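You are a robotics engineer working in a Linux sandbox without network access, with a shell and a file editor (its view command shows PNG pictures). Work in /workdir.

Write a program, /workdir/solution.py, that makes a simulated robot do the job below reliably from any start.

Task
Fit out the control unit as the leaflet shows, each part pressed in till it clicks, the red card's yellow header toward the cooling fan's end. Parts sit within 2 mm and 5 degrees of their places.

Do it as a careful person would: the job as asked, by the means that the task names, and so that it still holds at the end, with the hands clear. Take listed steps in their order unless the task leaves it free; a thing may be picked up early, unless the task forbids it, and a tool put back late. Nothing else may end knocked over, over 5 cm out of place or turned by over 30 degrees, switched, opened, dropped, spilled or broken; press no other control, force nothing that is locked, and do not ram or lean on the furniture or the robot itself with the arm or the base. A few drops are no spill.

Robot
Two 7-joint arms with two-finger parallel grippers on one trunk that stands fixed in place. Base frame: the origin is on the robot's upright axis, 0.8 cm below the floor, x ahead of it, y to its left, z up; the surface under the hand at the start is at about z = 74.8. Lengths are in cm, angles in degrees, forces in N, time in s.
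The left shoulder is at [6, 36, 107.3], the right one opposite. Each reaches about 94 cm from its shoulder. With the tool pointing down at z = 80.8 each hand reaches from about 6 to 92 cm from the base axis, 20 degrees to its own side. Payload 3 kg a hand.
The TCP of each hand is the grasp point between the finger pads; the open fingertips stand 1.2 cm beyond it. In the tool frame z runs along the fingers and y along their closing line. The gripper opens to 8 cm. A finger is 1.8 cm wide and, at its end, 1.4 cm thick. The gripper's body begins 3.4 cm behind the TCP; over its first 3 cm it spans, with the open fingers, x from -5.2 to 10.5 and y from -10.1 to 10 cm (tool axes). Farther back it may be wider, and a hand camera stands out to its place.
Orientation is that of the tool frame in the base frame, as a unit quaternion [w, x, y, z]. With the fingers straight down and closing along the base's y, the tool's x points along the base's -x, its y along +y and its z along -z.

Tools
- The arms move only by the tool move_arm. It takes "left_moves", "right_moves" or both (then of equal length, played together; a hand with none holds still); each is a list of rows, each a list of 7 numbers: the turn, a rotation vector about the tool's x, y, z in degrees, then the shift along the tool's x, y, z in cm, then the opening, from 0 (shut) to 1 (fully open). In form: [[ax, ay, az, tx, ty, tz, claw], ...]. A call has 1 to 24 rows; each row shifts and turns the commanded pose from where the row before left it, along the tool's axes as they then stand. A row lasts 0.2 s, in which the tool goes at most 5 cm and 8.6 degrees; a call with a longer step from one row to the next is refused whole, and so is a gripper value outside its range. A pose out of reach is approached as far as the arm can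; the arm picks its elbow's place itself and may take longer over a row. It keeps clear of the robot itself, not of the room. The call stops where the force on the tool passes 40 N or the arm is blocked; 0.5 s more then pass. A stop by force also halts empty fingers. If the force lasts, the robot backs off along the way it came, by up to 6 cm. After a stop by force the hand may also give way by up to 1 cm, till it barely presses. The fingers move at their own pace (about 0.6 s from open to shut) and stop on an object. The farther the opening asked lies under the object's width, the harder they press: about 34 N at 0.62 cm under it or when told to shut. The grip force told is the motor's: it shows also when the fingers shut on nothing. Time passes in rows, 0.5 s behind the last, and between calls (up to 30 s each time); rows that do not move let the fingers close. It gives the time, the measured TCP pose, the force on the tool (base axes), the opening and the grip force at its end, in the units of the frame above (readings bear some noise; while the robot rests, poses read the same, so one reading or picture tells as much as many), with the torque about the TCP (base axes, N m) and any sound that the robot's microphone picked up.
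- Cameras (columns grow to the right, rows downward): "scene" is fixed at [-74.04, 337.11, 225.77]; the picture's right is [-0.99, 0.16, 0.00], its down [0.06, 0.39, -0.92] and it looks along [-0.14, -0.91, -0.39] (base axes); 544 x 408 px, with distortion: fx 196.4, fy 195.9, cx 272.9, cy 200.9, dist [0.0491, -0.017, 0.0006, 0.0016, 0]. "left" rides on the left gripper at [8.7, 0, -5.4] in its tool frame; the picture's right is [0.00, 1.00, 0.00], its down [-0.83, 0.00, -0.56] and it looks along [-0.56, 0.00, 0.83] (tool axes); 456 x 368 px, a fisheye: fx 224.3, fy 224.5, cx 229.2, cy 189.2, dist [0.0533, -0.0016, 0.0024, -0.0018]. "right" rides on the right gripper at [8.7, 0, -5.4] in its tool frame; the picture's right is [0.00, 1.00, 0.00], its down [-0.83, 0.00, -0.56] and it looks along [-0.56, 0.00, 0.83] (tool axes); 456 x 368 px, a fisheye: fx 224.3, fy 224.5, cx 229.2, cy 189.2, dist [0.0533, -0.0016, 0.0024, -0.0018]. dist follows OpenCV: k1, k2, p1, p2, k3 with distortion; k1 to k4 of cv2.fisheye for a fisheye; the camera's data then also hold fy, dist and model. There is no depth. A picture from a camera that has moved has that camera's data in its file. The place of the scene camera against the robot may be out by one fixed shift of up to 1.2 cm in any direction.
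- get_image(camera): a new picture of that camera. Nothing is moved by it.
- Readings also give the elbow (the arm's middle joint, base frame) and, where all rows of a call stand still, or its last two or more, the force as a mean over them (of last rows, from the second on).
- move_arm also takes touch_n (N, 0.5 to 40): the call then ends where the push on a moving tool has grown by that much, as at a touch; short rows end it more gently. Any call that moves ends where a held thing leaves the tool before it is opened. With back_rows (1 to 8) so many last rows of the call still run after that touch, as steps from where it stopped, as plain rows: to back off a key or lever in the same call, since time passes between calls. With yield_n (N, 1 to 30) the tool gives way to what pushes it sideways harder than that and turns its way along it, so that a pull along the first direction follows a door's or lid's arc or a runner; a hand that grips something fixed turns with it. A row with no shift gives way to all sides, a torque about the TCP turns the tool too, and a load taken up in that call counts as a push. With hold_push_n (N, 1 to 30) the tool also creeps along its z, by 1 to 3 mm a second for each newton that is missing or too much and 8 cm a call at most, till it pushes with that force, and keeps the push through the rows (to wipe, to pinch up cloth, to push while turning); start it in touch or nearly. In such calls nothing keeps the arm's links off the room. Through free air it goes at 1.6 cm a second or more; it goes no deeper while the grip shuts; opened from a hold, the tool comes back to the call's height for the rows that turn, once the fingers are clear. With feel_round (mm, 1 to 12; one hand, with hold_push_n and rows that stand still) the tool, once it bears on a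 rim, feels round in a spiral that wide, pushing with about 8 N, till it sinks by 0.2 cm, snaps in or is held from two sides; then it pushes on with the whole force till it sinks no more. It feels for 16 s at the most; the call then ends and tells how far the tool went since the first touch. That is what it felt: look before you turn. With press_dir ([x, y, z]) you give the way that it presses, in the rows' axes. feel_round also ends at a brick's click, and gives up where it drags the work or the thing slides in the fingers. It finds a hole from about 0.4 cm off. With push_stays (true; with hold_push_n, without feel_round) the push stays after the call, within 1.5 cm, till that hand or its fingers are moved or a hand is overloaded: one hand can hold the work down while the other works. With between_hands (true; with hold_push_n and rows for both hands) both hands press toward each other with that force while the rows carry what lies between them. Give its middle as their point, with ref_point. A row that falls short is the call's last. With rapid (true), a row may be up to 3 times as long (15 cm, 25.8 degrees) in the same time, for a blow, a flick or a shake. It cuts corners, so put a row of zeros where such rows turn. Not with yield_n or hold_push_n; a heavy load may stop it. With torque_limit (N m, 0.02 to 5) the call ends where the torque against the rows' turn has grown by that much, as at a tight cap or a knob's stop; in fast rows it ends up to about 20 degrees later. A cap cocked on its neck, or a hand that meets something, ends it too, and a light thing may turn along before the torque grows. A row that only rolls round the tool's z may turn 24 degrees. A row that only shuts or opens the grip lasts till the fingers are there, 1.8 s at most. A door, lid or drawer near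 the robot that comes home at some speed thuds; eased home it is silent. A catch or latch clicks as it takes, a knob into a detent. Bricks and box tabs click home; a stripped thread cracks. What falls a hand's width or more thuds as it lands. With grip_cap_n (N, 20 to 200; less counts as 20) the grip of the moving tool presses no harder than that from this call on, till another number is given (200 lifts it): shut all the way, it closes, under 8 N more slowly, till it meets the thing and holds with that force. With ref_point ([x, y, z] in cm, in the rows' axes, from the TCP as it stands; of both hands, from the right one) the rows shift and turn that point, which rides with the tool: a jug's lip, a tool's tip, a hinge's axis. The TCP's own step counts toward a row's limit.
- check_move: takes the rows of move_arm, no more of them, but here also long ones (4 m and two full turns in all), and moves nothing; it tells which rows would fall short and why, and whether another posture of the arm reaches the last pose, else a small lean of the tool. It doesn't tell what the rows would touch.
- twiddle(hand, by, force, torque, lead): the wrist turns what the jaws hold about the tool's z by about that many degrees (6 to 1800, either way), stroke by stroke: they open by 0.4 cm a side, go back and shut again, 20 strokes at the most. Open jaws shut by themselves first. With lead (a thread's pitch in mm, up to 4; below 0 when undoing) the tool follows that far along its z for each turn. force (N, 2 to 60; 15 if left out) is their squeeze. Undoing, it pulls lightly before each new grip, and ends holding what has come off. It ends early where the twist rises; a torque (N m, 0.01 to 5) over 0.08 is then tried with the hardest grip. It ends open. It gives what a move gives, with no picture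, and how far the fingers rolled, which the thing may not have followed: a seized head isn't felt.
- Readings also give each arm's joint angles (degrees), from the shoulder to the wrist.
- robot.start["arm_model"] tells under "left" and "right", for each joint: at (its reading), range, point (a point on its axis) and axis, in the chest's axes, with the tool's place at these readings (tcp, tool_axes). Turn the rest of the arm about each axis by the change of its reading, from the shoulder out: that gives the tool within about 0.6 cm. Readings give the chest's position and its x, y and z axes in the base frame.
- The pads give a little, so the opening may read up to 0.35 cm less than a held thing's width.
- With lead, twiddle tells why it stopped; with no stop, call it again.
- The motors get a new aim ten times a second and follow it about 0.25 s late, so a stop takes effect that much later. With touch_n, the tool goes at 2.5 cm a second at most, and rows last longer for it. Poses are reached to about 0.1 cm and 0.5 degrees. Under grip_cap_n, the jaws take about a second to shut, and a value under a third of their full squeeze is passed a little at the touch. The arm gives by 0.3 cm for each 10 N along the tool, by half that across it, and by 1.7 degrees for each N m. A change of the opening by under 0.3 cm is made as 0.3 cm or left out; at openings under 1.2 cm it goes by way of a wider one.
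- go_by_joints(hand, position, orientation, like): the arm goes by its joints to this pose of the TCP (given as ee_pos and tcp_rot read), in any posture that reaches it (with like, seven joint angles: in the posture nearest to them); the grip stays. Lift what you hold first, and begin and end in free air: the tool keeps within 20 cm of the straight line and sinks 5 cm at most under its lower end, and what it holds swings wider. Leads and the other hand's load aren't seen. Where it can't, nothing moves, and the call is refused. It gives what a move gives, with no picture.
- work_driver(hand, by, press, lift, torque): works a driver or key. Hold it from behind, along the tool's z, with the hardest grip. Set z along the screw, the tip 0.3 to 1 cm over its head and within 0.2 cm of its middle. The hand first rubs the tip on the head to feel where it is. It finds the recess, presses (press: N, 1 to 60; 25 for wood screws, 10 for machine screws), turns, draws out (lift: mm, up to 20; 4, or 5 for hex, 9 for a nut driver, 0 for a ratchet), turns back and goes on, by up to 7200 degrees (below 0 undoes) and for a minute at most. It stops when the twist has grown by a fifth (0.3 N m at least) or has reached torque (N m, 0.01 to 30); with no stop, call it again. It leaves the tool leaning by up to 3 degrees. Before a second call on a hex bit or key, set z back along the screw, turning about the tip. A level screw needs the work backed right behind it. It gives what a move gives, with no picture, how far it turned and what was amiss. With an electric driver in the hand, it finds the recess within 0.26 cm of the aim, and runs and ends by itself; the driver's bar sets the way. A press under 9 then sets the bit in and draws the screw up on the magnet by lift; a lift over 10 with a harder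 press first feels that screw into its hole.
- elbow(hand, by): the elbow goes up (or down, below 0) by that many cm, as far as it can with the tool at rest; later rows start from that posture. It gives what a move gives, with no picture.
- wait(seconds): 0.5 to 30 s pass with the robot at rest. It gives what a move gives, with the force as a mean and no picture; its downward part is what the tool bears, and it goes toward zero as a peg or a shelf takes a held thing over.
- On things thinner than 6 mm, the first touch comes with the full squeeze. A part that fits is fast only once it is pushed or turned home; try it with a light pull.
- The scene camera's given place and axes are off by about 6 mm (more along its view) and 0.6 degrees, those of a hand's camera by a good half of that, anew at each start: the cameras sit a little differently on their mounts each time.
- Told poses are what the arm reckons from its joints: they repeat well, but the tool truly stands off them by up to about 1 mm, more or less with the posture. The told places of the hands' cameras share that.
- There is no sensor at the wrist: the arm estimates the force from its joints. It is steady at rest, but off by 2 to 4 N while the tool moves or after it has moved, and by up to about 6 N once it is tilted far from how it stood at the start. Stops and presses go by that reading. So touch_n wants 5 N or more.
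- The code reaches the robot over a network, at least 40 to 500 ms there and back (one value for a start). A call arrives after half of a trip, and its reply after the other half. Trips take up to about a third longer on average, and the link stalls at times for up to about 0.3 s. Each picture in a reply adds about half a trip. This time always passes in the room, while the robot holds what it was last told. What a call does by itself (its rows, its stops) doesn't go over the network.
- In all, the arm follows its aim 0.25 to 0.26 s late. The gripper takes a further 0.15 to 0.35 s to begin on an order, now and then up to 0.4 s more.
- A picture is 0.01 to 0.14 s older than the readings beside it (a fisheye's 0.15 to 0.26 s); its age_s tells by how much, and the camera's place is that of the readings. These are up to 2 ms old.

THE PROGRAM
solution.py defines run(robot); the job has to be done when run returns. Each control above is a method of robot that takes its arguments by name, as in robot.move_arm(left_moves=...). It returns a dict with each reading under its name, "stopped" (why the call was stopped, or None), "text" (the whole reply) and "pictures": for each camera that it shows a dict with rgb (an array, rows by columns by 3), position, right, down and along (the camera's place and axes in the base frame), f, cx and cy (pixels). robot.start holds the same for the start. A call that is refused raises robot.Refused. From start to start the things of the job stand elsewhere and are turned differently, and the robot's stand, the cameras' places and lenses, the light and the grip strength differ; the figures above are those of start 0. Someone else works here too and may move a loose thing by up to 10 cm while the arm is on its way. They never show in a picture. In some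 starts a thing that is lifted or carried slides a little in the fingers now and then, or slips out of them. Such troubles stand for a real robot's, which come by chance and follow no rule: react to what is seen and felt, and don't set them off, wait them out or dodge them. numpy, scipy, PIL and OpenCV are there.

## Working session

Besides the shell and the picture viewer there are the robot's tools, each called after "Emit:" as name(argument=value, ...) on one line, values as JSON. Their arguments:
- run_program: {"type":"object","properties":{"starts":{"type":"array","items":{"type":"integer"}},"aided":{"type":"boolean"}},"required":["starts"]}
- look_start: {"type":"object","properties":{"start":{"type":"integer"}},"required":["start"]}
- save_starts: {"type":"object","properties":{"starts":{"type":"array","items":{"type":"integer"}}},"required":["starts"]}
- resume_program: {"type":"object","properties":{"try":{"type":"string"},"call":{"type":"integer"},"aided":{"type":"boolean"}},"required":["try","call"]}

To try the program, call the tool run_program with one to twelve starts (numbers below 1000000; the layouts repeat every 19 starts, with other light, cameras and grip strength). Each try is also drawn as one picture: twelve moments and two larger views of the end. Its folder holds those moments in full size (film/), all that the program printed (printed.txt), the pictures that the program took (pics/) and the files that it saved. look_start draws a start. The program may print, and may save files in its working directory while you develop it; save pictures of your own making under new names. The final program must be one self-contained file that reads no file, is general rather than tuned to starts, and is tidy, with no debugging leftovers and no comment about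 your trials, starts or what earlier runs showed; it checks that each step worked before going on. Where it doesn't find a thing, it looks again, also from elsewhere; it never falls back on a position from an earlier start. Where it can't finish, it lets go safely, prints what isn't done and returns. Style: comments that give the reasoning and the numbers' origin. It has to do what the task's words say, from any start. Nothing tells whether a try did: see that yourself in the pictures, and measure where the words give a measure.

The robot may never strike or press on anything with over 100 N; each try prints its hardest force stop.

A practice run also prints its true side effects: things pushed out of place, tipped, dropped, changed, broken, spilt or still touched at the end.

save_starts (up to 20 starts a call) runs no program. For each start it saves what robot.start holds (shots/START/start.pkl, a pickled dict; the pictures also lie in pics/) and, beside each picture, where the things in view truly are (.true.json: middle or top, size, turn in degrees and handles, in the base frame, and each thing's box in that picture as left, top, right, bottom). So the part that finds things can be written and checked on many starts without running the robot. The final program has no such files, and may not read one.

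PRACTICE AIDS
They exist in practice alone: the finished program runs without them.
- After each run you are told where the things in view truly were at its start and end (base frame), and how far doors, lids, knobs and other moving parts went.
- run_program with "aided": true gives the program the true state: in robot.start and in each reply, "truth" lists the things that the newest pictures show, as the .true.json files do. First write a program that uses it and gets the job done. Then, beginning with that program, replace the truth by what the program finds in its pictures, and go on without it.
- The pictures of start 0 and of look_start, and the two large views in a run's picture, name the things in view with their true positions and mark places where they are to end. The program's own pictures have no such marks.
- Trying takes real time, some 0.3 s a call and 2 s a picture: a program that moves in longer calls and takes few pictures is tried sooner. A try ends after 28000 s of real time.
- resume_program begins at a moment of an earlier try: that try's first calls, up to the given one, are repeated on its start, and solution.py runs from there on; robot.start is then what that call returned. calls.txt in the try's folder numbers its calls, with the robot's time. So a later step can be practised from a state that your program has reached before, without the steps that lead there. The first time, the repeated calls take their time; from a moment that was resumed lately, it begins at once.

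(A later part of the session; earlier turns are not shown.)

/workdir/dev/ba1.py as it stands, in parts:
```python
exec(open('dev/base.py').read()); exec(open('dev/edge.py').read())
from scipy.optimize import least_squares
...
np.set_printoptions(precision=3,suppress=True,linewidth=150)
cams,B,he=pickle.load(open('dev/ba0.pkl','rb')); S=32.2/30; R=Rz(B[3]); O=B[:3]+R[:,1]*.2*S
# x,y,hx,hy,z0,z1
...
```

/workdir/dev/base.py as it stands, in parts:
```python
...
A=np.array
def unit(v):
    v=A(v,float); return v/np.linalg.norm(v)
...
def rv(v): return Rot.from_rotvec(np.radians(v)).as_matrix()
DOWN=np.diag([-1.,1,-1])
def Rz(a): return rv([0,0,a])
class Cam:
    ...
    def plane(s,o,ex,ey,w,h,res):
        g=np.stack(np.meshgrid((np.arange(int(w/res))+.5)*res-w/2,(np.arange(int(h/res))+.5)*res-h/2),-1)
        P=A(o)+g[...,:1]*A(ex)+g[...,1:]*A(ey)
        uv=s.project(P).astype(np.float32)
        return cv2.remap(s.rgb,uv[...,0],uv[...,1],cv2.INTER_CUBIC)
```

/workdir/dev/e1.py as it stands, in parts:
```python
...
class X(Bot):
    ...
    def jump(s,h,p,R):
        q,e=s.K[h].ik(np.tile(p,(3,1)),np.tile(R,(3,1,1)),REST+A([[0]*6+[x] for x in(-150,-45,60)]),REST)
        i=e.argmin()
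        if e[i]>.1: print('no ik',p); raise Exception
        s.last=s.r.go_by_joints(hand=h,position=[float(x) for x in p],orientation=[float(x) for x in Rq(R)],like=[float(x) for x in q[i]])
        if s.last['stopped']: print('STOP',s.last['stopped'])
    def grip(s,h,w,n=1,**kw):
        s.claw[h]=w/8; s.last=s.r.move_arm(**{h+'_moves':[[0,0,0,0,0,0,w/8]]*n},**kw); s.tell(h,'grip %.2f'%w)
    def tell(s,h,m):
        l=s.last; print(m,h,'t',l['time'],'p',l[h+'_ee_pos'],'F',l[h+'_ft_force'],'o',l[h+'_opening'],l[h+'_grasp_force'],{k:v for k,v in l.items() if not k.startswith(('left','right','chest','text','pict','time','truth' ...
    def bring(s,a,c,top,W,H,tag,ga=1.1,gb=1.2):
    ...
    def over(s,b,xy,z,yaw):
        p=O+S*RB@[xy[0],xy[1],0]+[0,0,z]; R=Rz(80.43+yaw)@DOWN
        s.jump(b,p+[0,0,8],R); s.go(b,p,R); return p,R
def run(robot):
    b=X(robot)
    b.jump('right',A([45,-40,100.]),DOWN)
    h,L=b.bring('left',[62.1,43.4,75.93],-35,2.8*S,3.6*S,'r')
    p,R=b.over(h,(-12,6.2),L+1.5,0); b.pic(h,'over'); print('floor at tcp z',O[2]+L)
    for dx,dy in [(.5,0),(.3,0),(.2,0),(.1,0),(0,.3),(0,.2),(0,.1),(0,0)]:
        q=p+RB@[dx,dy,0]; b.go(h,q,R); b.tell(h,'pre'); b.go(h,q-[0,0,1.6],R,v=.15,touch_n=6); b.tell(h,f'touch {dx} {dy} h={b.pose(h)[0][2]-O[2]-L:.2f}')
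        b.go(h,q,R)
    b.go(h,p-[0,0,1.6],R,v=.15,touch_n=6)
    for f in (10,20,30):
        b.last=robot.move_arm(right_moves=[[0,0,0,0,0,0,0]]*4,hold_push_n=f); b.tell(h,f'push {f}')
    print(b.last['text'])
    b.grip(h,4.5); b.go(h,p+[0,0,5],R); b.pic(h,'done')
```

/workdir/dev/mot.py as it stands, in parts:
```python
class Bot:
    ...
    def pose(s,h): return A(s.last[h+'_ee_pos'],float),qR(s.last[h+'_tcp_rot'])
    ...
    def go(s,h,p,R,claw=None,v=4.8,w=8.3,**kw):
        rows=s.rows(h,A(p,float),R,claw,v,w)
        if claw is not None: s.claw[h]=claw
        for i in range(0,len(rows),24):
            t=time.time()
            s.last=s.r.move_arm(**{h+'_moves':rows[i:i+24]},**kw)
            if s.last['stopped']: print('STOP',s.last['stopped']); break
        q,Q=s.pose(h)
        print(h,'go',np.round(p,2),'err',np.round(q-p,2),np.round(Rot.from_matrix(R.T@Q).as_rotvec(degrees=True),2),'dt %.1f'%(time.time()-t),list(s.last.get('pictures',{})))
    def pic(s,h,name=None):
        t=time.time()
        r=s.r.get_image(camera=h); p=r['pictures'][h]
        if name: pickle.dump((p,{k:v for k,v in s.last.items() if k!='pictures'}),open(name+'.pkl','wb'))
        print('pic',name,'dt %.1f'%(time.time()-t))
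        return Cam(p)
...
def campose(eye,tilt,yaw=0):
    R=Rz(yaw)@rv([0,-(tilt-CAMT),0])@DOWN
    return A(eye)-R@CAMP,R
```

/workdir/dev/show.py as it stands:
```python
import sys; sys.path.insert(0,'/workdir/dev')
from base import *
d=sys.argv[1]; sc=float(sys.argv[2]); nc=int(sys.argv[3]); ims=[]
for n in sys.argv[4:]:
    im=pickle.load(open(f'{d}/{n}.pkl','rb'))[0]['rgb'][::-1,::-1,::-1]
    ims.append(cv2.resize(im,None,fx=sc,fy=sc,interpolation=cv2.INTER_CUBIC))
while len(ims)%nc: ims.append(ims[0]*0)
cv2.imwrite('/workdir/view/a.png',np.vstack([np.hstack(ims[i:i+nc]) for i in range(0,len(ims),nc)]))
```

View /workdir/view/a.png

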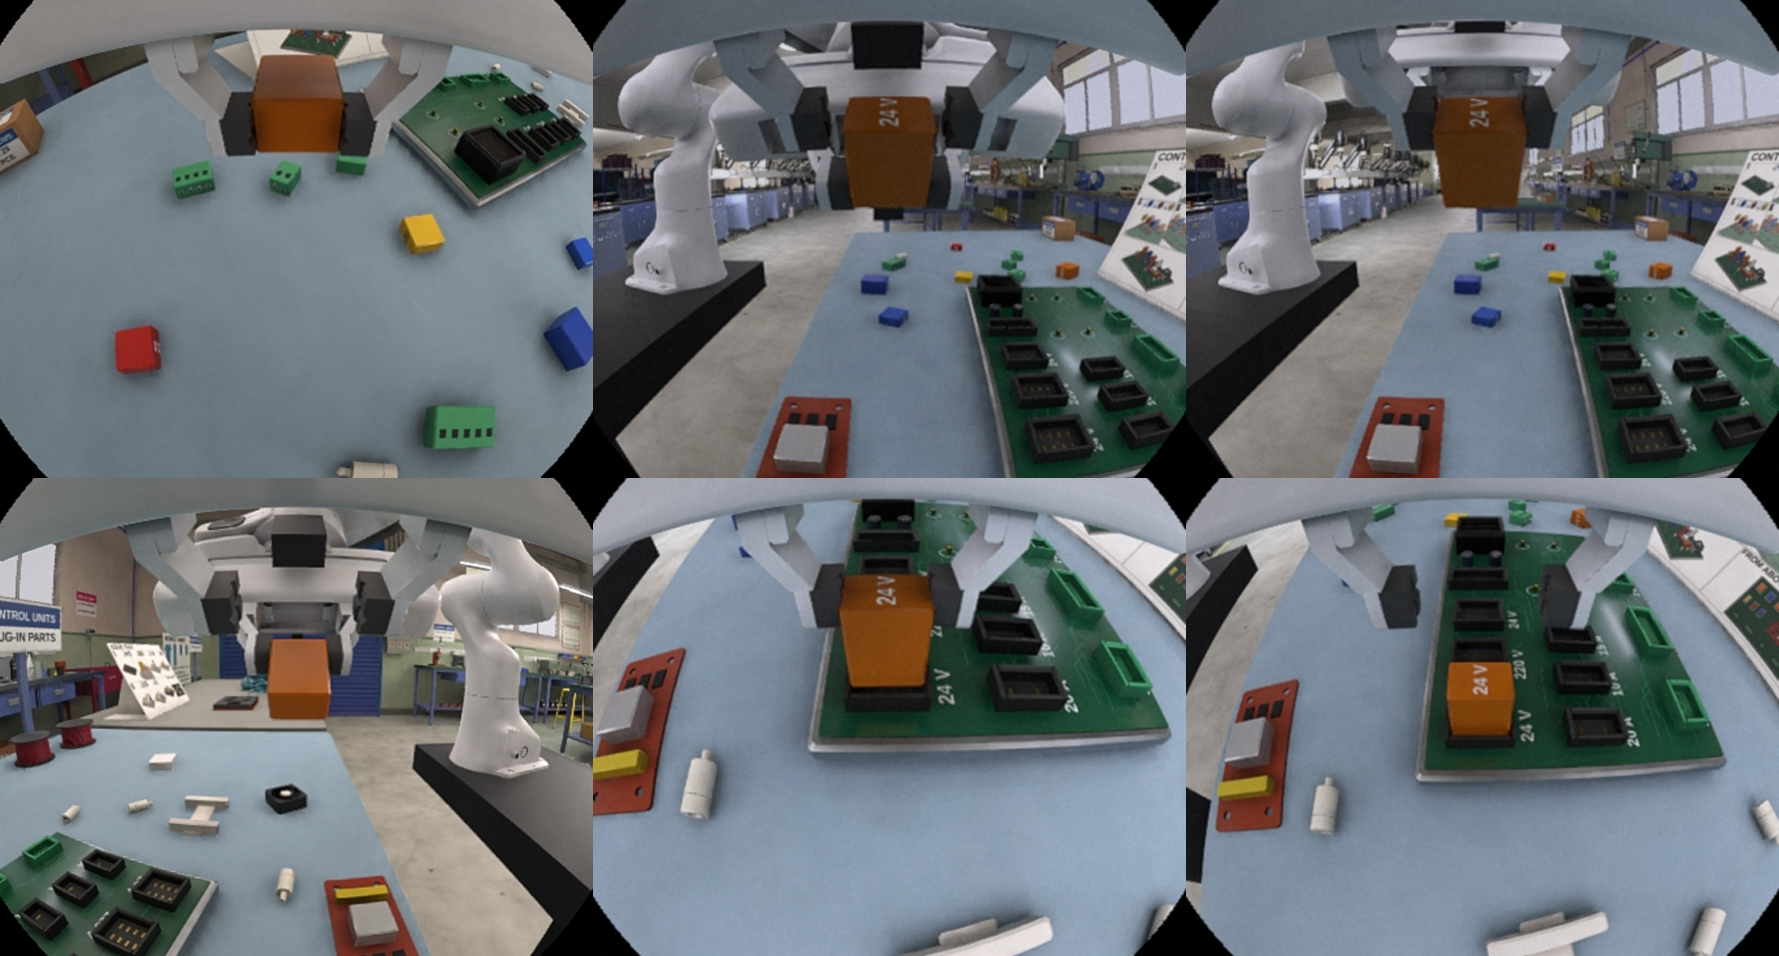

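```bash
cd /workdir
cat > dev/t.py <<'E'
exec(open('dev/base.py').read())
cams,B,he=pickle.load(open('dev/ba0.pkl','rb')); S=32.2/30
def load(f,h):
    c=Cam(pickle.load(open(f,'rb'))[0]); e=he[h]; c.p=c.p+c.R@e[:3]; c.R=c.R@rv(e[3:]); return c
def crop(c,o,yaw,z,w,h,res):
    R=Rz(yaw); O=A([*o,74.8+z*S])
    im=c.plane(O,R[:,0]*S,-R[:,1]*S,w,h,res)[...,::-1]
    im=np.ascontiguousarray((255*(im/255.)**.7).astype(np.uint8))
    for a in np.arange(-np.floor(w/2),w/2,.5):
        for b in np.arange(-np.floor(h/2),h/2,.5):
            cv2.circle(im,(int((a+w/2)/res),int((-b+h/2)/res)),1,(255,0,0) if a%1==0 and b%1==0 else (0,255,255),-1)
    cv2.putText(im,f'z{z} cam{((c.p-O)@R/S).round(1)}',(2,12),0,.45,(255,255,255)); return im
q1=load('runs/003_start0/q1.pkl','right'); h0=load('runs/005_start0/h1.pkl','right'); q3=load('runs/003_start0/q3.pkl','right'); p3=load('runs/003_start0/p3.pkl','left');q2=load('runs/003_start0/q2.pkl','right')
r1=np.hstack([crop(q1,(39.4,-.1),-88,z,12,7,.02) for z in(.2,1.4)]+[crop(h0,(39.4,-.1),-88,1.4,12,7,.02)])
r2=np.hstack([crop(q1,(45.8,-4.8),84,.6,4.5,3.5,.01),crop(q3,(65.2,-16.9),-136,.6,4.5,3.5,.01),crop(p3,(48.2,48.2),45,.6,4.5,3.5,.01),crop(q2,(45.8,-4.8),84,.6,4.5,3.5,.01)])
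r3=np.hstack([crop(q3,(56.6,-16.3),-89,z,12,7,.02) for z in(.4,1.2)]+[crop(q2,(46.2,-20.8),120,1.6,12,7,.02)])
cv2.imwrite('view/a.png',np.vstack([r1,r2,r3]))
E
python3 dev/t.py
```

```text
(no output)
```

View /workdir/view/a.png

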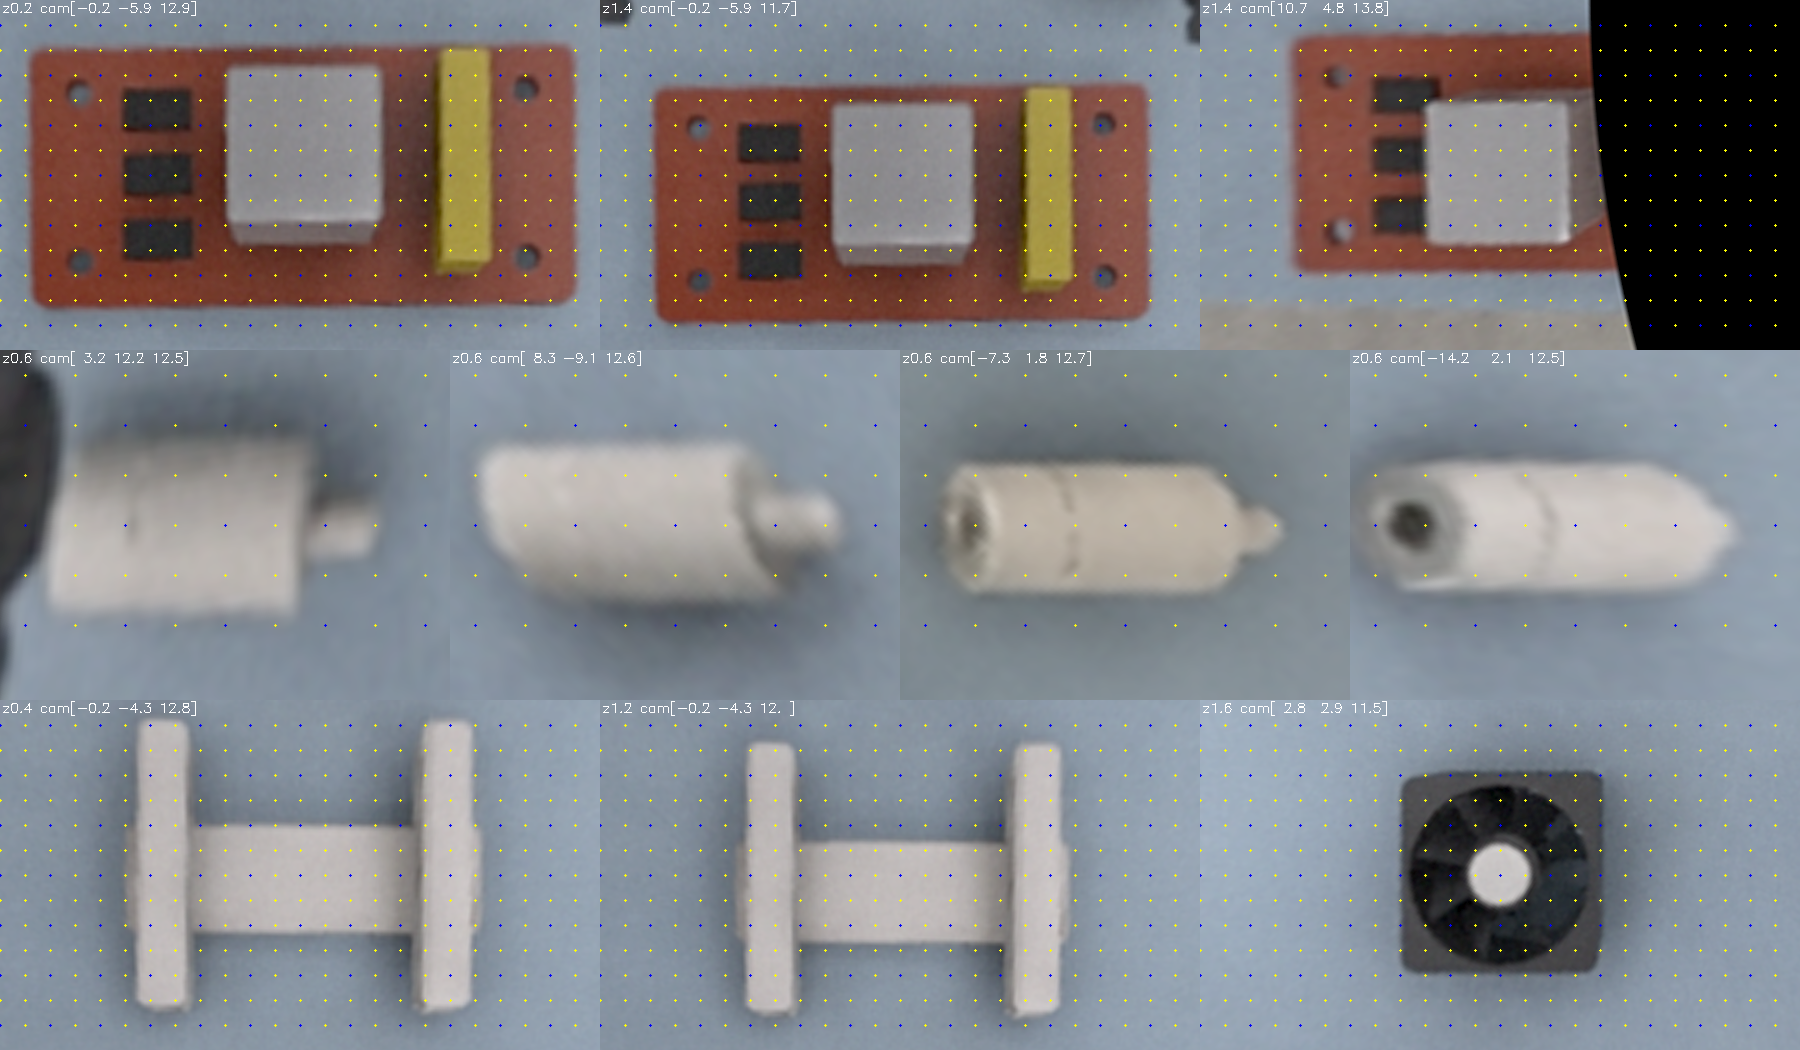

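```bash
cd /workdir
python3 - <<'E'
s=open('dev/e1.py').read()
s=s[:s.index('def run(robot)')]
s=s.replace("{k:v for k,v in l.items() if not k.startswith(('left','right','chest','text','pict','time','truth')) and v}","{k:str(v)[-70:] for k,v in l.items() if not k.startswith(('left','right','chest','text','pict','time','truth','stopped in')) and v}")
s+='''
def press(b,h,p,R,z0,offs,W,tag,feel=None):
    for dx,dy in offs:
        q=p+RB@[dx,dy,0]; b.go(h,q,R); b.go(h,q-[0,0,1.6],R,v=.15,touch_n=6); b.tell(h,f'{tag} touch {dx} {dy} h={b.pose(h)[0][2]-z0:.2f}')
        if (dx,dy)!=offs[-1]: b.go(h,q,R)
    if feel:
        b.last=b.r.move_arm(**{h+'_moves':[[0,0,0,0,0,0,0]]*3},hold_push_n=feel,feel_round=4); b.tell(h,f'feel h={b.pose(h)[0][2]-z0:.2f}'); print([l for l in b.last['text'].split('\\n') if not l.startswith(('left_','right_','chest','time'))])
    for f in (10,15,20,25,30):
        if b.last.get('heard'): break
        b.last=b.r.move_arm(**{h+'_moves':[[0,0,0,0,0,0,0]]*4},hold_push_n=f); b.tell(h,f'push {f} h={b.pose(h)[0][2]-z0:.2f}')
    b.pic(h,tag+'in')
    b.grip(h,W+.8); b.go(h,p+[0,0,5],R); b.pic(h,tag+'done'); b.go(h,p+[0,0,10],R)
def run(robot):
    b=X(robot)
    b.jump('right',A([45,-40,100.]),DOWN)
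    def take(h,c,yaw,z,W):
        p=A([*c,TZ+z]); R=Rz(yaw)@DOWN
        b.jump(h,p+[0,0,9],R); b.grip(h,W+1.2); b.go(h,p,R,v=2); b.grip(h,0); b.go(h,p+[0,0,12],R)
    # reversed relay
    h,L=b.bring('left',[43.1,30.1,75.93],171,2.8*S,3.6*S,'r')
    p,R=b.over(h,(-7.5,6.2),L+1.6,180); press(b,h,p,R,O[2]+L,[(0.35,0.2)],3.0,'relay',feel=28)
    # fan
    take('right',(46.2,-20.8),30,1.95,4.3)
    p,R=b.over('right',(10,6),1.95+3.2,0); press(b,'right',p,R,O[2]+1.95,[(.5,0),(0,0)],4.3,'fan')
    b.jump('right',A([45,-40,100.]),DOWN)
    for i,(a,c,top,xy,offs,feel) in enumerate([('left',(48.2,48.2),45,(1,1.5),[(.4,0),(.2,0),(0,.2),(0,0)],None),('right',(65.2,-16.9),-136,(1,-1.9),[(0,0)],None),('right',(73.8,-12.8),-83,(10,1.5),[(0,0)],25),('right',(45.8,-4.8),84,(10,-1.9),[(0,0)],25)]):
        c=A([*c,TZ+.6*S])-Rz(top)[:,0]*.35*S
        h,L=b.bring(a,c,top,1.2*S,2.4*S,f'p{i}',ga=1.15,gb=1.2)
        p,R=b.over(h,xy,L+1.3,0 if h=='right' else -180); b.pic(h,f'p{i}over'); press(b,h,p,R,O[2]+L,offs,1.3,f'p{i}',feel)
        b.jump(h,A([45,40 if h=='left' else -40,100.]),DOWN)
    take('right',(39.4,-.1),92,1.75,3.0); b.pic('right','cardheld')
    p,R=b.over('right',(5.5,-.2),1.75+3.8,180); b.pic('right','cardover'); press(b,'right',p,R,O[2]+1.75,[(.4,0),(0,0)],3.0,'card',25)
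    b.jump('right',A([45,-40,100.]),DOWN)
    h,L=b.bring('left',[67.8,33.1,75.6],-45,2.486*S,2.4*S,'t')
    p,R=b.over(h,(-11,-6.8),L+1.6,-90); press(b,h,p,R,O[2]+L,[(0,0)],2.7,'t3')
    b.jump('right',A([45,-40,100.]),DOWN)
    h,L=b.bring('left',[46.3,42.1,75.6],135,4.01*S,2.4*S,'u')
    p,R=b.over(h,(-4,-6.8),L+1.6,90); press(b,h,p,R,O[2]+L,[(0,0)],4.3,'t5')
'''
open('dev/e1.py','w').write(s)
E
cat dev/base.py dev/kin.py dev/mot.py dev/e1.py | sed "s/^        print(h,'go'/        0 and print(h,'go'/; s/^        print('pic'/        0 and print('pic'/;s/print('STOP',s.last\['stopped'\]); //" > solution.py
```

```text
(no output)
```

Emit:
run_program(starts=[0])

```text
start 0: the program crashed; ended at 312 s after 187 calls; force stops 0; side effects: cu logic is still touched; picture: runs/007_start0/film.png
truly, at the start (base frame, cm): control chassis middle [64.1, 9.9, 77.0], turned 80.0 degrees; plug-in relay middle [62.1, 43.4, 75.9], turned 145.0 degrees; plug-in relay middle [43.1, 30.1, 75.9], turned -9.0 degrees; plug-in relay middle [78.7, 33.2, 75.9], turned 25.0 degrees; cartridge fuse middle [58.2, 33.8, 75.4], turned -115.0 degrees; cartridge fuse middle [62.2, 56.1, 75.4], turned 70.0 degrees; cartridge fuse middle [45.7, 19.9, 75.4], turned 153.0 degrees; three-way terminal block middle [67.8, 33.1, 75.6], turned 45.0 degrees; five-way terminal block middle [46.3, 42.1, 75.6], turned -135.0 degrees; two-way terminal block middle [69.1, 39.6, 75.6], turned -149.0 degrees; four-way terminal block middle [73.9, 46.5, 75.6], turned -107.0 degrees; encoder module middle [69.0, -32.9, 75.6], turned 10.0 degrees; cooling fan middle [46.2, -20.8, 75.6], turned 120.0 degrees; board pillar middle [48.2, 48.2, 75.4], turned 45.0 degrees; board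 pillar middle [65.2, -16.9, 75.4], turned -136.0 degrees; board pillar middle [73.8, -12.8, 75.4], turned -83.0 degrees
truly, at the end (base frame, cm): control chassis middle [64.0, 9.9, 77.0], turned 81.0 degrees; plug-in relay middle [56.2, 3.1, 78.7], turned -100.0 degrees; plug-in relay middle [78.7, 33.2, 75.9], turned 25.0 degrees; cartridge fuse middle [58.2, 33.8, 75.4], turned -115.0 degrees; cartridge fuse middle [45.7, 19.9, 75.4], turned 153.0 degrees; three-way terminal block middle [67.8, 33.1, 75.6], turned 45.0 degrees; five-way terminal block middle [46.3, 42.1, 75.6], turned -135.0 degrees; two-way terminal block middle [69.1, 39.6, 75.6], turned -149.0 degrees; four-way terminal block middle [73.9, 46.5, 75.6], turned -107.0 degrees; cooling fan middle [59.5, 21.5, 79.5], turned 171.0 degrees; board pillar middle [62.6, 11.2, 78.2], turned 81.0 degrees; board pillar middle [66.2, 10.6, 78.3], turned -105.0 degrees; board pillar middle [64.2, 20.7, 78.2], turned -100.0 degrees; board pillar middle [67.8, 20.1, 78.2], turned -100.0 degrees; logic card middle [39.3, -0.1, 87.7], turned -88.0 degrees; card rest middle [56.6, -16.3, 75.5], turned -89.0 degrees
']
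grip 2.10 left t 251.9 p [64.46, 20.61, 79.25] F [3.7, 1.0, 0.4] o 2.08 0.1 {}
grip 2.89 right t 262.2 p [45.67, -6.2, 85.16] F [0.4, 0.5, -1.8] o 2.94 0.0 {}
down right t 264.0 p [45.62, -6.16, 76.14] F [1.3, 0.6, -2.1] o 2.94 0.2 {}
grip 0.00 right t 265.3 p [45.62, -6.18, 76.15] F [1.5, 0.6, -2.0] o 1.25 34.0 {}
up right t 266.9 p [45.66, -6.24, 88.1] F [1.5, 0.5, -1.4] o 1.25 33.6 {}
grip 2.49 left t 275.5 p [44.97, 6.37, 97.38] F [-1.3, 0.8, -0.3] o 2.51 0.1 {}
grip 0.00 left t 278.6 p [44.98, 2.15, 93.16] F [-1.3, 0.8, -0.5] o 1.22 33.4 {}
other right t 278.6 p [45.03, -0.01, 92.01] F [2.1, 1.9, -1.5] o 1.25 34.0 {}
grip 2.49 right t 279.9 p [45.03, -0.01, 92.01] F [1.5, 2.0, -1.5] o 2.44 0.1 {}
other left t 279.9 p [45.0, 2.15, 93.16] F [-0.6, 0.9, -0.4] o 1.22 33.9 {}
p3 touch 0 0 h=0.83 left t 293.2 p [67.96, 20.14, 79.82] F [0.4, 1.6, -0.4] o 1.22 33.2 {'stopped': "ommanded pose now lies on the row's line, as far along as the tool got"}
feel h=0.08 left t 296.2 p [67.74, 20.13, 79.07] F [1.2, 0.5, 0.1] o 1.22 34.1 {'stopped': ' or is held from two sides; the commanded pose is now the measured one', 'the left tool went since the first touch': '[-0.2, -0.02, -0.76]', 'heard': 'snap'}
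["left joints allow a turn about the tool's z of: [160.0, -230.0]", 'the left tool went since the first touch: [-0.2, -0.02, -0.76]', 'heard: snap', 'stopped in row 3 (left hand): it sank and bears again, or is held from two sides; the commanded pose is now the measured one']
grip 2.10 left t 297.9 p [67.74, 20.13, 79.07] F [1.1, 1.5, 0.2] o 2.11 0.0 {}
grip 4.20 right t 306.6 p [39.42, -0.11, 85.56] F [1.4, 0.4, -2.0] o 4.22 0.1 {}
grip 0.00 right t 310.2 p [39.42, -0.12, 76.51] F [1.0, -0.5, -1.6] o 2.94 34.0 {}
no ik [65.27 15.66 89.96]
Traceback (most recent call last):
  File "solution.py", line 158, in run
    p,R=b.over('right',(5.5,-.2),1.75+3.8,180); b.pic('right','cardover'); press(b,'right',p,R,O[2]+1.75,[(.4,0),(0,0)],3.0,'card',25)
        ~~~~~~^^^^^^^^^^^^^^^^^^^^^^^^^^^^^^^^
  File "solution.py", line 126, in over
    s.jump(b,p+[0,0,8],R); s.go(b,p,R); return p,R
    ~~~~~~^^^^^^^^^^^^^^^
  File "solution.py", line 107, in jump
    if e[i]>.1: print('no ik',p); raise Exception
                                  ^^^^^^^^^^^^^^^
Exception
```

```bash
cd /workdir; grep -E '^(relay|fan|p[0-9] |feel|push)' runs/007_start0/printed.txt | sed "s/'stopped': \"ommanded.*//" | cut -c1-250;  python3 dev/show.py runs/007_start0 1.0 4 p0a p0b p0c p0over p1a p1b p1c p1done fanin fandone p3done cardheld; tail -5 runs/007_start0/calls.txt
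```

```text
relay touch 0.35 0.2 h=1.00 right t 40.6 p [56.06, 3.43, 81.27] F [0.9, 0.3, -1.0] o 2.94 33.7 {
feel h=0.17 right t 47.5 p [56.19, 3.01, 80.44] F [0.8, 0.6, -0.7] o 2.94 34.7 {'stopped': ' or is held from two sides; the commanded pose is now the measured one', 'the right tool went since the first touch': '[0.13, -0.42, -0.84]', 'heard': 'snap'}
fan touch 0.5 0 h=2.84 right t 71.3 p [59.62, 22.08, 81.2] F [0.5, 0.6, -1.0] o 4.19 33.9 {
fan touch 0 0 h=2.45 right t 75.4 p [59.52, 21.45, 80.81] F [1.4, 1.7, -0.7] o 4.19 33.9 {
push 10 h=2.43 right t 77.0 p [59.56, 21.46, 80.79] F [-2.3, -3.1, 10.7] o 4.19 34.5 {}
push 15 h=2.42 right t 78.5 p [59.56, 21.46, 80.78] F [-3.6, -5.6, 15.5] o 4.19 34.0 {}
push 20 h=2.31 right t 80.1 p [59.55, 21.43, 80.67] F [-9.9, -10.7, 20.6] o 4.19 33.6 {'heard': 'snap'}
p0 touch 0.4 0 h=0.75 right t 125.1 p [62.79, 11.63, 79.74] F [0.8, 0.5, -0.1] o 1.22 34.0 {
p0 touch 0.2 0 h=0.75 right t 129.5 p [62.69, 11.49, 79.74] F [1.1, 1.0, -1.3] o 1.22 34.0 {
p0 touch 0 0.2 h=0.68 right t 133.8 p [62.57, 11.29, 79.67] F [0.8, -0.5, -0.1] o 1.22 34.2 {
p0 touch 0 0 h=0.12 right t 138.5 p [62.67, 11.25, 79.11] F [1.7, 0.7, -1.0] o 1.22 33.3 {
push 10 h=0.10 right t 140.1 p [62.74, 11.28, 79.09] F [-1.6, -1.3, 10.7] o 1.22 33.6 {}
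push 15 h=0.09 right t 141.6 p [62.75, 11.28, 79.08] F [-2.6, -3.1, 15.7] o 1.22 33.9 {}
push 20 h=0.08 right t 143.1 p [62.76, 11.29, 79.07] F [-4.1, -4.5, 19.6] o 1.22 33.4 {}
push 25 h=-0.02 right t 144.7 p [62.75, 11.3, 78.97] F [-6.9, -7.7, 25.3] o 1.22 34.3 {'heard': 'snap'}
p1 touch 0 0 h=0.67 left t 191.5 p [66.25, 10.52, 79.66] F [0.3, 1.2, -1.0] o 1.22 34.1 {
push 10 h=0.66 left t 193.0 p [66.29, 10.52, 79.65] F [-4.4, 3.7, 9.7] o 1.22 33.8 {}
push 15 h=0.65 left t 194.6 p [66.3, 10.51, 79.64] F [-6.4, 4.4, 15.0] o 1.22 34.2 {}
push 20 h=0.62 left t 196.1 p [66.33, 10.51, 79.61] F [-6.2, 5.0, 20.2] o 1.22 34.1 {}
push 25 h=0.60 left t 197.6 p [66.37, 10.5, 79.59] F [-8.0, 4.0, 24.2] o 1.22 34.6 {}
push 30 h=0.59 left t 199.3 p [66.38, 10.49, 79.58] F [-10.1, 6.9, 30.0] o 1.22 34.2 {}
p2 touch 0 0 h=0.64 left t 246.5 p [64.29, 20.7, 79.63] F [1.0, 1.5, -0.7] o 1.22 34.3 {
feel h=0.06 left t 250.2 p [64.23, 20.64, 79.05] F [2.6, 0.9, -0.9] o 1.22 33.7 {'stopped': ' or is held from two sides; the commanded pose is now the measured one', 'the left tool went since the first touch': '[-0.08, -0.04, -0.61]', 'heard': 'snap'
p3 touch 0 0 h=0.83 left t 293.2 p [67.96, 20.14, 79.82] F [0.4, 1.6, -0.4] o 1.22 33.2 {
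feel h=0.08 left t 296.2 p [67.74, 20.13, 79.07] F [1.2, 0.5, 0.1] o 1.22 34.1 {'stopped': ' or is held from two sides; the commanded pose is now the measured one', 'the left tool went since the first touch': '[-0.2, -0.02, -0.76]', 'heard': 'snap'}
183 306.6 s move_arm
184 308.3 s move_arm
185 310.2 s move_arm
186 311.5 s move_arm
187 311.7 s get_image
```

View /workdir/view/a.png

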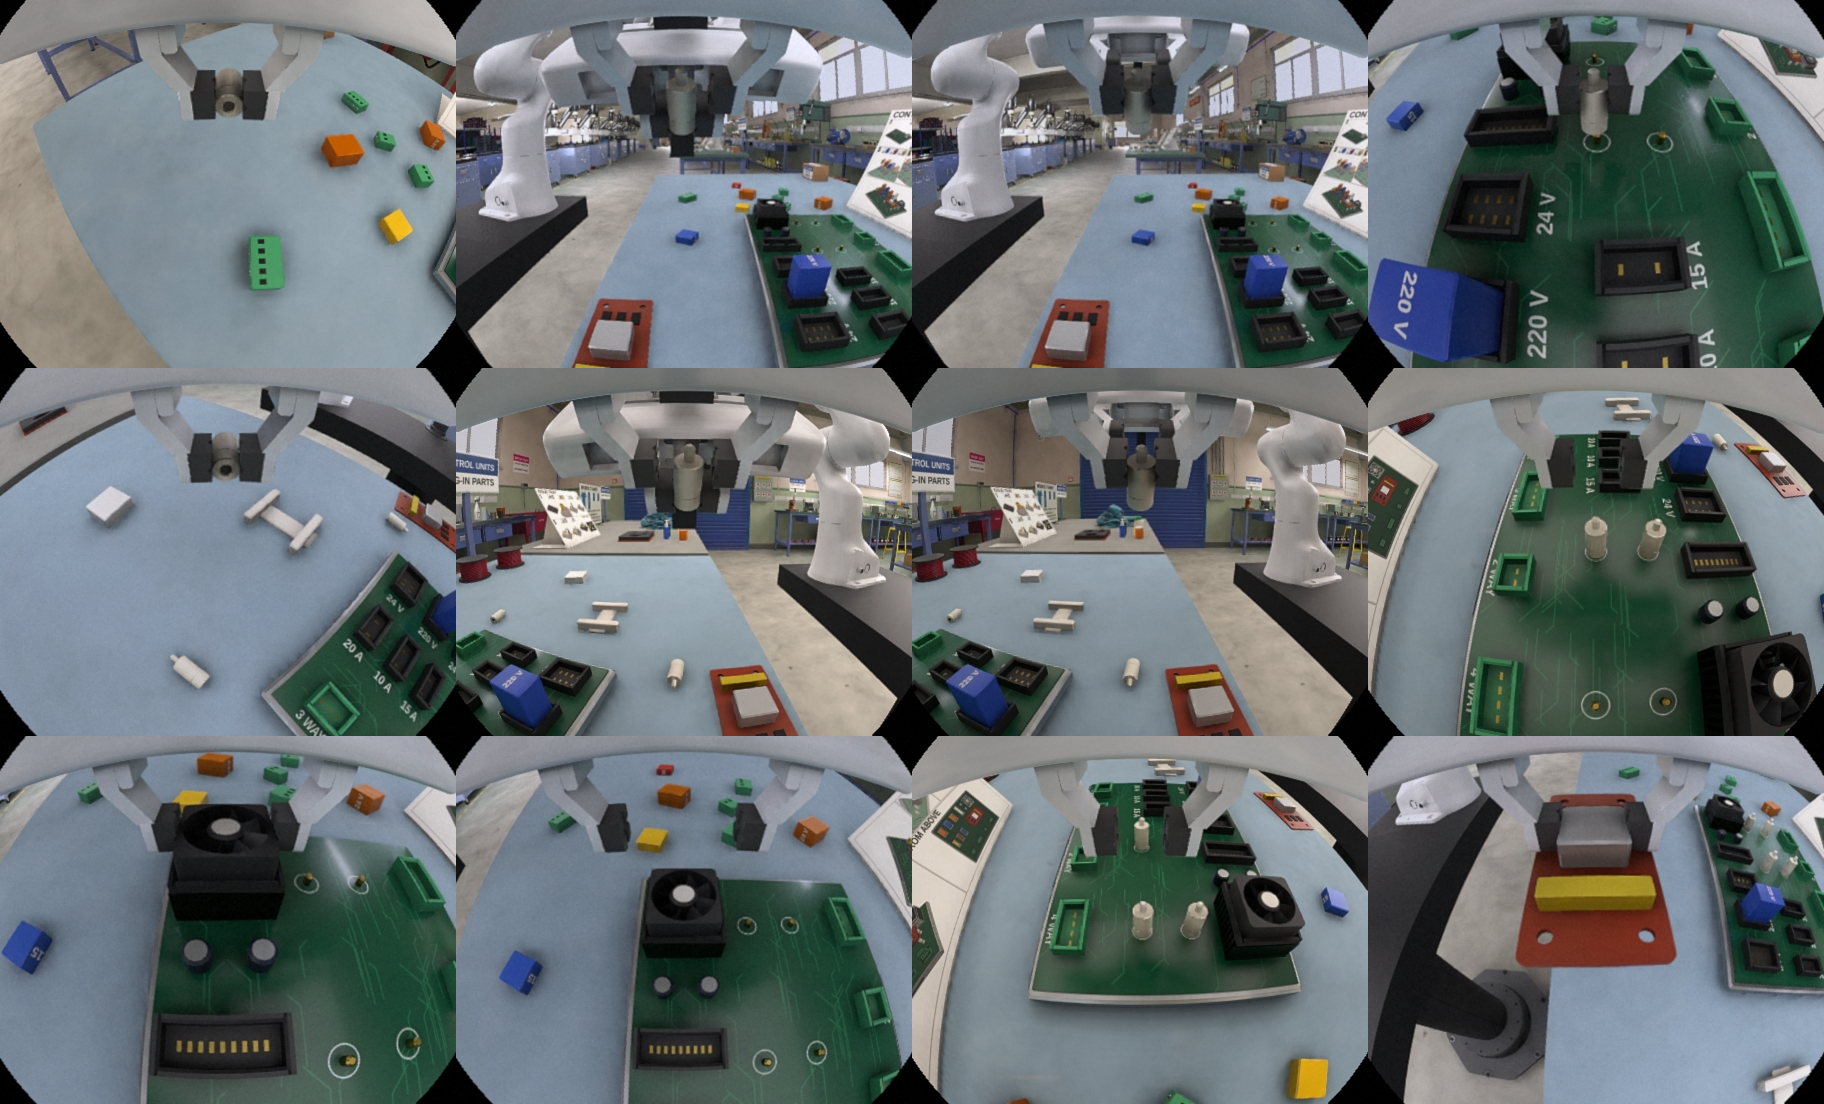

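```bash
cd /workdir
python3 - <<'E'
s=open('dev/e1.py').read()
s=s[:s.index('def run(robot)')]
s+='''
def run(robot):
    b=X(robot); b.claw['right']=0
    def take(h,c,yaw,z,W):
        p=A([*c,TZ+z]); R=Rz(yaw)@DOWN
        b.jump(h,p+[0,0,9],R); b.grip(h,W+1.2); b.go(h,p,R,v=2); b.grip(h,0); b.go(h,p+[0,0,12],R)
    p=A([39.4,-.1,TZ+1.76]); R=Rz(92)@DOWN; b.go('right',p,R,v=1.5); b.grip('right',4.2); b.go('right',p+[0,0,10],R)
    take('right',(39.4,-.1),-88,1.75,3.0); b.pic('right','cardheld')
    p,R=b.over('right',(5.5,-.2),1.75+3.9,0); b.pic('right','cardover'); press(b,'right',p,R,O[2]+1.75,[(.4,0),(0,.15),(0,0)],3.0,'card',25)
    b.jump('right',A([45,-40,100.]),DOWN)
    h,L=b.bring('left',[67.8,33.1,75.6],-45,2.486*S,2.4*S,'t')
    p,R=b.over(h,(-11,-6.8),L+1.6,-90); press(b,h,p,R,O[2]+L,[(0,0)],2.7,'t3')
    b.jump('right',A([45,-40,100.]),DOWN)
    h,L=b.bring('left',[46.3,42.1,75.6],135,4.01*S,2.4*S,'u')
    p,R=b.over(h,(-4,-6.8),L+1.6,90); press(b,h,p,R,O[2]+L,[(0,0)],4.3,'t5')
    b.jump('right',A([45,-40,100.]),DOWN)
    h,L=b.bring('left',[58.2,33.8,75.44],65,2.6*S,2.6*S,'f')
    p,R=b.over(h,(-12.5,0),L+1.6,0); press(b,h,p,R,O[2]+L,[(0,0)],2.8,'fuse',25)
    b.jump('right',A([45,-40,100.]),DOWN)
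    for i,(x,y,z,t) in enumerate([(83,0,90,55),(84,22,90,55),(85,-2,97,60),(85,20,97,60)]):
        p,R=campose([x-7,y,z-3],t); b.jump('left',p+[-12,0,6],R); b.go('left',p,R); b.pic('left',f'lf{i}'); b.go('left',p+[-12,0,6],R)
'''
open('dev/e1.py','w').write(s)
E
cat dev/base.py dev/kin.py dev/mot.py dev/e1.py | sed "s/^        print(h,'go'/        0 and print(h,'go'/; s/^        print('pic'/        0 and print('pic'/;s/print('STOP',s.last\['stopped'\]); //" > solution.py
```

```text
(no output)
```

Emit:
resume_program(try="007_start0", call=186)

```text
start 0: the program crashed; ended at 427 s after 62 calls; force stops 0; side effects: none; picture: runs/008_start0/film.png
truly, at the start (base frame, cm): control chassis middle [64.1, 9.9, 77.0], turned 80.0 degrees; plug-in relay middle [62.1, 43.4, 75.9], turned 145.0 degrees; plug-in relay middle [43.1, 30.1, 75.9], turned -9.0 degrees; plug-in relay middle [78.7, 33.2, 75.9], turned 25.0 degrees; cartridge fuse middle [58.2, 33.8, 75.4], turned -115.0 degrees; cartridge fuse middle [62.2, 56.1, 75.4], turned 70.0 degrees; cartridge fuse middle [45.7, 19.9, 75.4], turned 153.0 degrees; three-way terminal block middle [67.8, 33.1, 75.6], turned 45.0 degrees; five-way terminal block middle [46.3, 42.1, 75.6], turned -135.0 degrees; two-way terminal block middle [69.1, 39.6, 75.6], turned -149.0 degrees; four-way terminal block middle [73.9, 46.5, 75.6], turned -107.0 degrees; encoder module middle [69.0, -32.9, 75.6], turned 10.0 degrees; cooling fan middle [46.2, -20.8, 75.6], turned 120.0 degrees; board pillar middle [48.2, 48.2, 75.4], turned 45.0 degrees; board pillar middle [65.2, -16.9, 75.4], turned -136.0 degrees; board pillar middle [73.8, -12.8, 75.4], turned -83.0 degrees
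truly, at the end (base frame, cm): control chassis middle [64.0, 9.8, 77.0], turned 81.0 degrees; plug-in relay middle [62.1, 43.4, 75.9], turned 145.0 degrees; plug-in relay middle [56.1, 3.0, 78.7], turned -100.0 degrees; plug-in relay middle [78.7, 33.2, 75.9], turned 25.0 degrees; cartridge fuse middle [58.2, 33.8, 75.4], turned -115.0 degrees; cartridge fuse middle [45.7, 19.9, 75.4], turned 153.0 degrees; three-way terminal block middle [69.3, -3.0, 78.0], turned -100.0 degrees; two-way terminal block middle [69.1, 39.6, 75.6], turned -149.0 degrees; four-way terminal block middle [73.9, 46.5, 75.6], turned -107.0 degrees; encoder module middle [69.0, -32.9, 75.6], turned 10.0 degrees; cooling fan middle [59.4, 21.5, 79.5], turned 171.0 degrees; board pillar middle [62.6, 11.2, 78.2], turned 81.0 degrees; board pillar middle [66.2, 10.6, 78.3], turned -111.0 degrees; board pillar middle [64.2, 20.7, 78.2], turned -100.0 degrees; logic card middle [65.2, 15.7, 80.0], turned 81.0 degrees; card rest middle [56.6, -16.3, 75.5], turned -89.0 degrees
ush 15 h=2.86 right t 361.5 p [65.27, 15.61, 81.02] F [-6.6, -6.1, 14.8] o 2.9 33.9 {}
push 20 h=2.85 right t 363.1 p [65.28, 15.62, 81.01] F [-8.6, -7.6, 19.6] o 2.9 34.0 {}
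push 25 h=2.79 right t 364.6 p [65.25, 15.6, 80.95] F [-11.4, -9.6, 24.5] o 2.94 33.7 {'heard': 'snap'}
grip 3.80 right t 367.4 p [65.24, 15.6, 80.94] F [-0.3, 0.7, 0.1] o 3.83 0.2 {}
grip 4.27 left t 377.5 p [67.06, 33.87, 85.16] F [0.9, 0.9, 0.1] o 4.32 0.2 {}
down left t 379.5 p [66.97, 33.92, 76.15] F [0.8, 1.2, -0.5] o 4.32 0.2 {}
grip 0.00 left t 381.4 p [66.98, 33.93, 76.15] F [0.7, 1.0, -0.4] o 2.61 34.3 {}
up left t 382.7 p [67.04, 33.94, 88.16] F [1.3, 1.1, -2.6] o 2.61 33.7 {}
grip 3.87 right t 390.8 p [44.96, -6.27, 97.56] F [2.2, 0.4, -1.0] o 3.83 0.1 {}
grip 0.00 right t 394.1 p [45.05, -2.14, 93.26] F [2.6, 0.0, -1.7] o 2.57 34.2 {}
other left t 394.1 p [44.97, -0.02, 91.97] F [-3.0, 0.9, -0.5] o 2.61 33.8 {}
grip 3.87 left t 395.4 p [44.98, -0.02, 91.97] F [-1.6, 0.6, -0.4] o 3.89 0.0 {}
other right t 395.4 p [45.02, -2.13, 93.26] F [0.8, 0.4, -1.6] o 2.57 34.5 {}
t3 touch 0 0 h=0.40 right t 411.2 p [69.34, -3.05, 79.39] F [0.7, 0.6, -0.1] o 2.57 33.9 {'stopped': "ommanded pose now lies on the row's line, as far along as the tool got"}
push 10 h=0.37 right t 412.9 p [69.35, -3.01, 79.36] F [-4.2, -2.5, 10.8] o 2.57 34.5 {}
push 15 h=0.37 right t 414.5 p [69.35, -3.01, 79.36] F [-5.9, -3.7, 14.4] o 2.57 34.3 {}
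push 20 h=0.36 right t 416.1 p [69.35, -3.01, 79.35] F [-8.5, -5.0, 19.9] o 2.57 34.4 {}
push 25 h=0.27 right t 417.6 p [69.31, -3.01, 79.26] F [-11.7, -6.5, 24.8] o 2.57 34.0 {'heard': 'snap'}
grip 3.50 right t 420.9 p [69.29, -3.01, 79.26] F [1.0, 0.1, 0.0] o 3.46 0.1 {}
no ik [47.07 41.33 85.15]
Traceback (most recent call last):
  File "solution.py", line 152, in run
    h,L=b.bring('left',[46.3,42.1,75.6],135,4.01*S,2.4*S,'u')
        ~~~~~~~^^^^^^^^^^^^^^^^^^^^^^^^^^^^^^^^^^^^^^^^^^^^^^
  File "solution.py", line 117, in bring
    s.jump(a,p+[0,0,9],R); s.grip(a,W+1.6); s.go(a,p,R,v=2); s.tell(a,'down'); s.grip(a,0); s.go(a,p+[0,0,12],R); s.tell(a,'up'); s.pic(a,tag+'a')
    ~~~~~~^^^^^^^^^^^^^^^
  File "solution.py", line 107, in jump
    if e[i]>.1: print('no ik',p); raise Exception
                                  ^^^^^^^^^^^^^^^
Exception
```

```bash
cd /workdir; grep -E '^(card|feel|push|\[)' runs/008_start0/printed.txt | sed "s/'stopped': \"ommanded.*//" | cut -c1-350 | head -9;  python3 dev/show.py runs/008_start0 1.3 3 cardover cardin carddone tc t3in t3done
cat > dev/t.py <<'E'
exec(open('dev/base.py').read())
ims=[]
up=unit([17.2,0,25]); 
for n,y,s,w,h in [('l6',1,-10,20,11),('l5',21,-10,20,11),('l3',-4,-.5,20,11),('l3',7,-.5,20,11)]:
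    c=Cam(pickle.load(open(f'runs/003_start0/{n}.pkl','rb'))[0])
    ims.append(c.plane(A([94.1,y,87.3])+up*s,[0,-1,0],-up,w,h,.025)[...,::-1])
cv2.imwrite('view/b.png',np.vstack([np.hstack(ims[:2]),np.hstack(ims[2:])]))
E
python3 dev/t.py
```

```text
card touch 0.4 0 h=3.55 right t 336.2 p [65.37, 16.05, 81.71] F [1.5, 1.3, -0.8] o 2.9 34.1 {
card touch 0 0.15 h=2.92 right t 340.9 p [65.21, 15.64, 81.08] F [1.0, 1.5, 0.5] o 2.9 34.1 {
card touch 0 0 h=3.33 right t 345.2 p [65.31, 15.66, 81.49] F [0.6, 1.2, -1.6] o 2.9 34.1 {
feel h=2.88 right t 358.5 p [65.24, 15.58, 81.04] F [-0.9, -1.1, 0.7] o 2.9 34.3 {'stopped': ' or is held from two sides; the commanded pose is now the measured one', 'the right tool went since the first touch': '[-0.05, -0.06, 0.01]'}
["right joints allow a turn about the tool's z of: [170.0, -180.0]", 'the right tool went since the first touch: [-0.05, -0.06, 0.01]', 'stopped in row 3 (right hand): it sank and bears again, or is held from two sides; the commanded pose is now the measured one']
push 10 h=2.87 right t 360.0 p [65.26, 15.6, 81.03] F [-4.4, -4.1, 9.8] o 2.9 33.8 {}
push 15 h=2.86 right t 361.5 p [65.27, 15.61, 81.02] F [-6.6, -6.1, 14.8] o 2.9 33.9 {}
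push 20 h=2.85 right t 363.1 p [65.28, 15.62, 81.01] F [-8.6, -7.6, 19.6] o 2.9 34.0 {}
push 25 h=2.79 right t 364.6 p [65.25, 15.6, 80.95] F [-11.4, -9.6, 24.5] o 2.94 33.7 {'heard': 'snap'}
```

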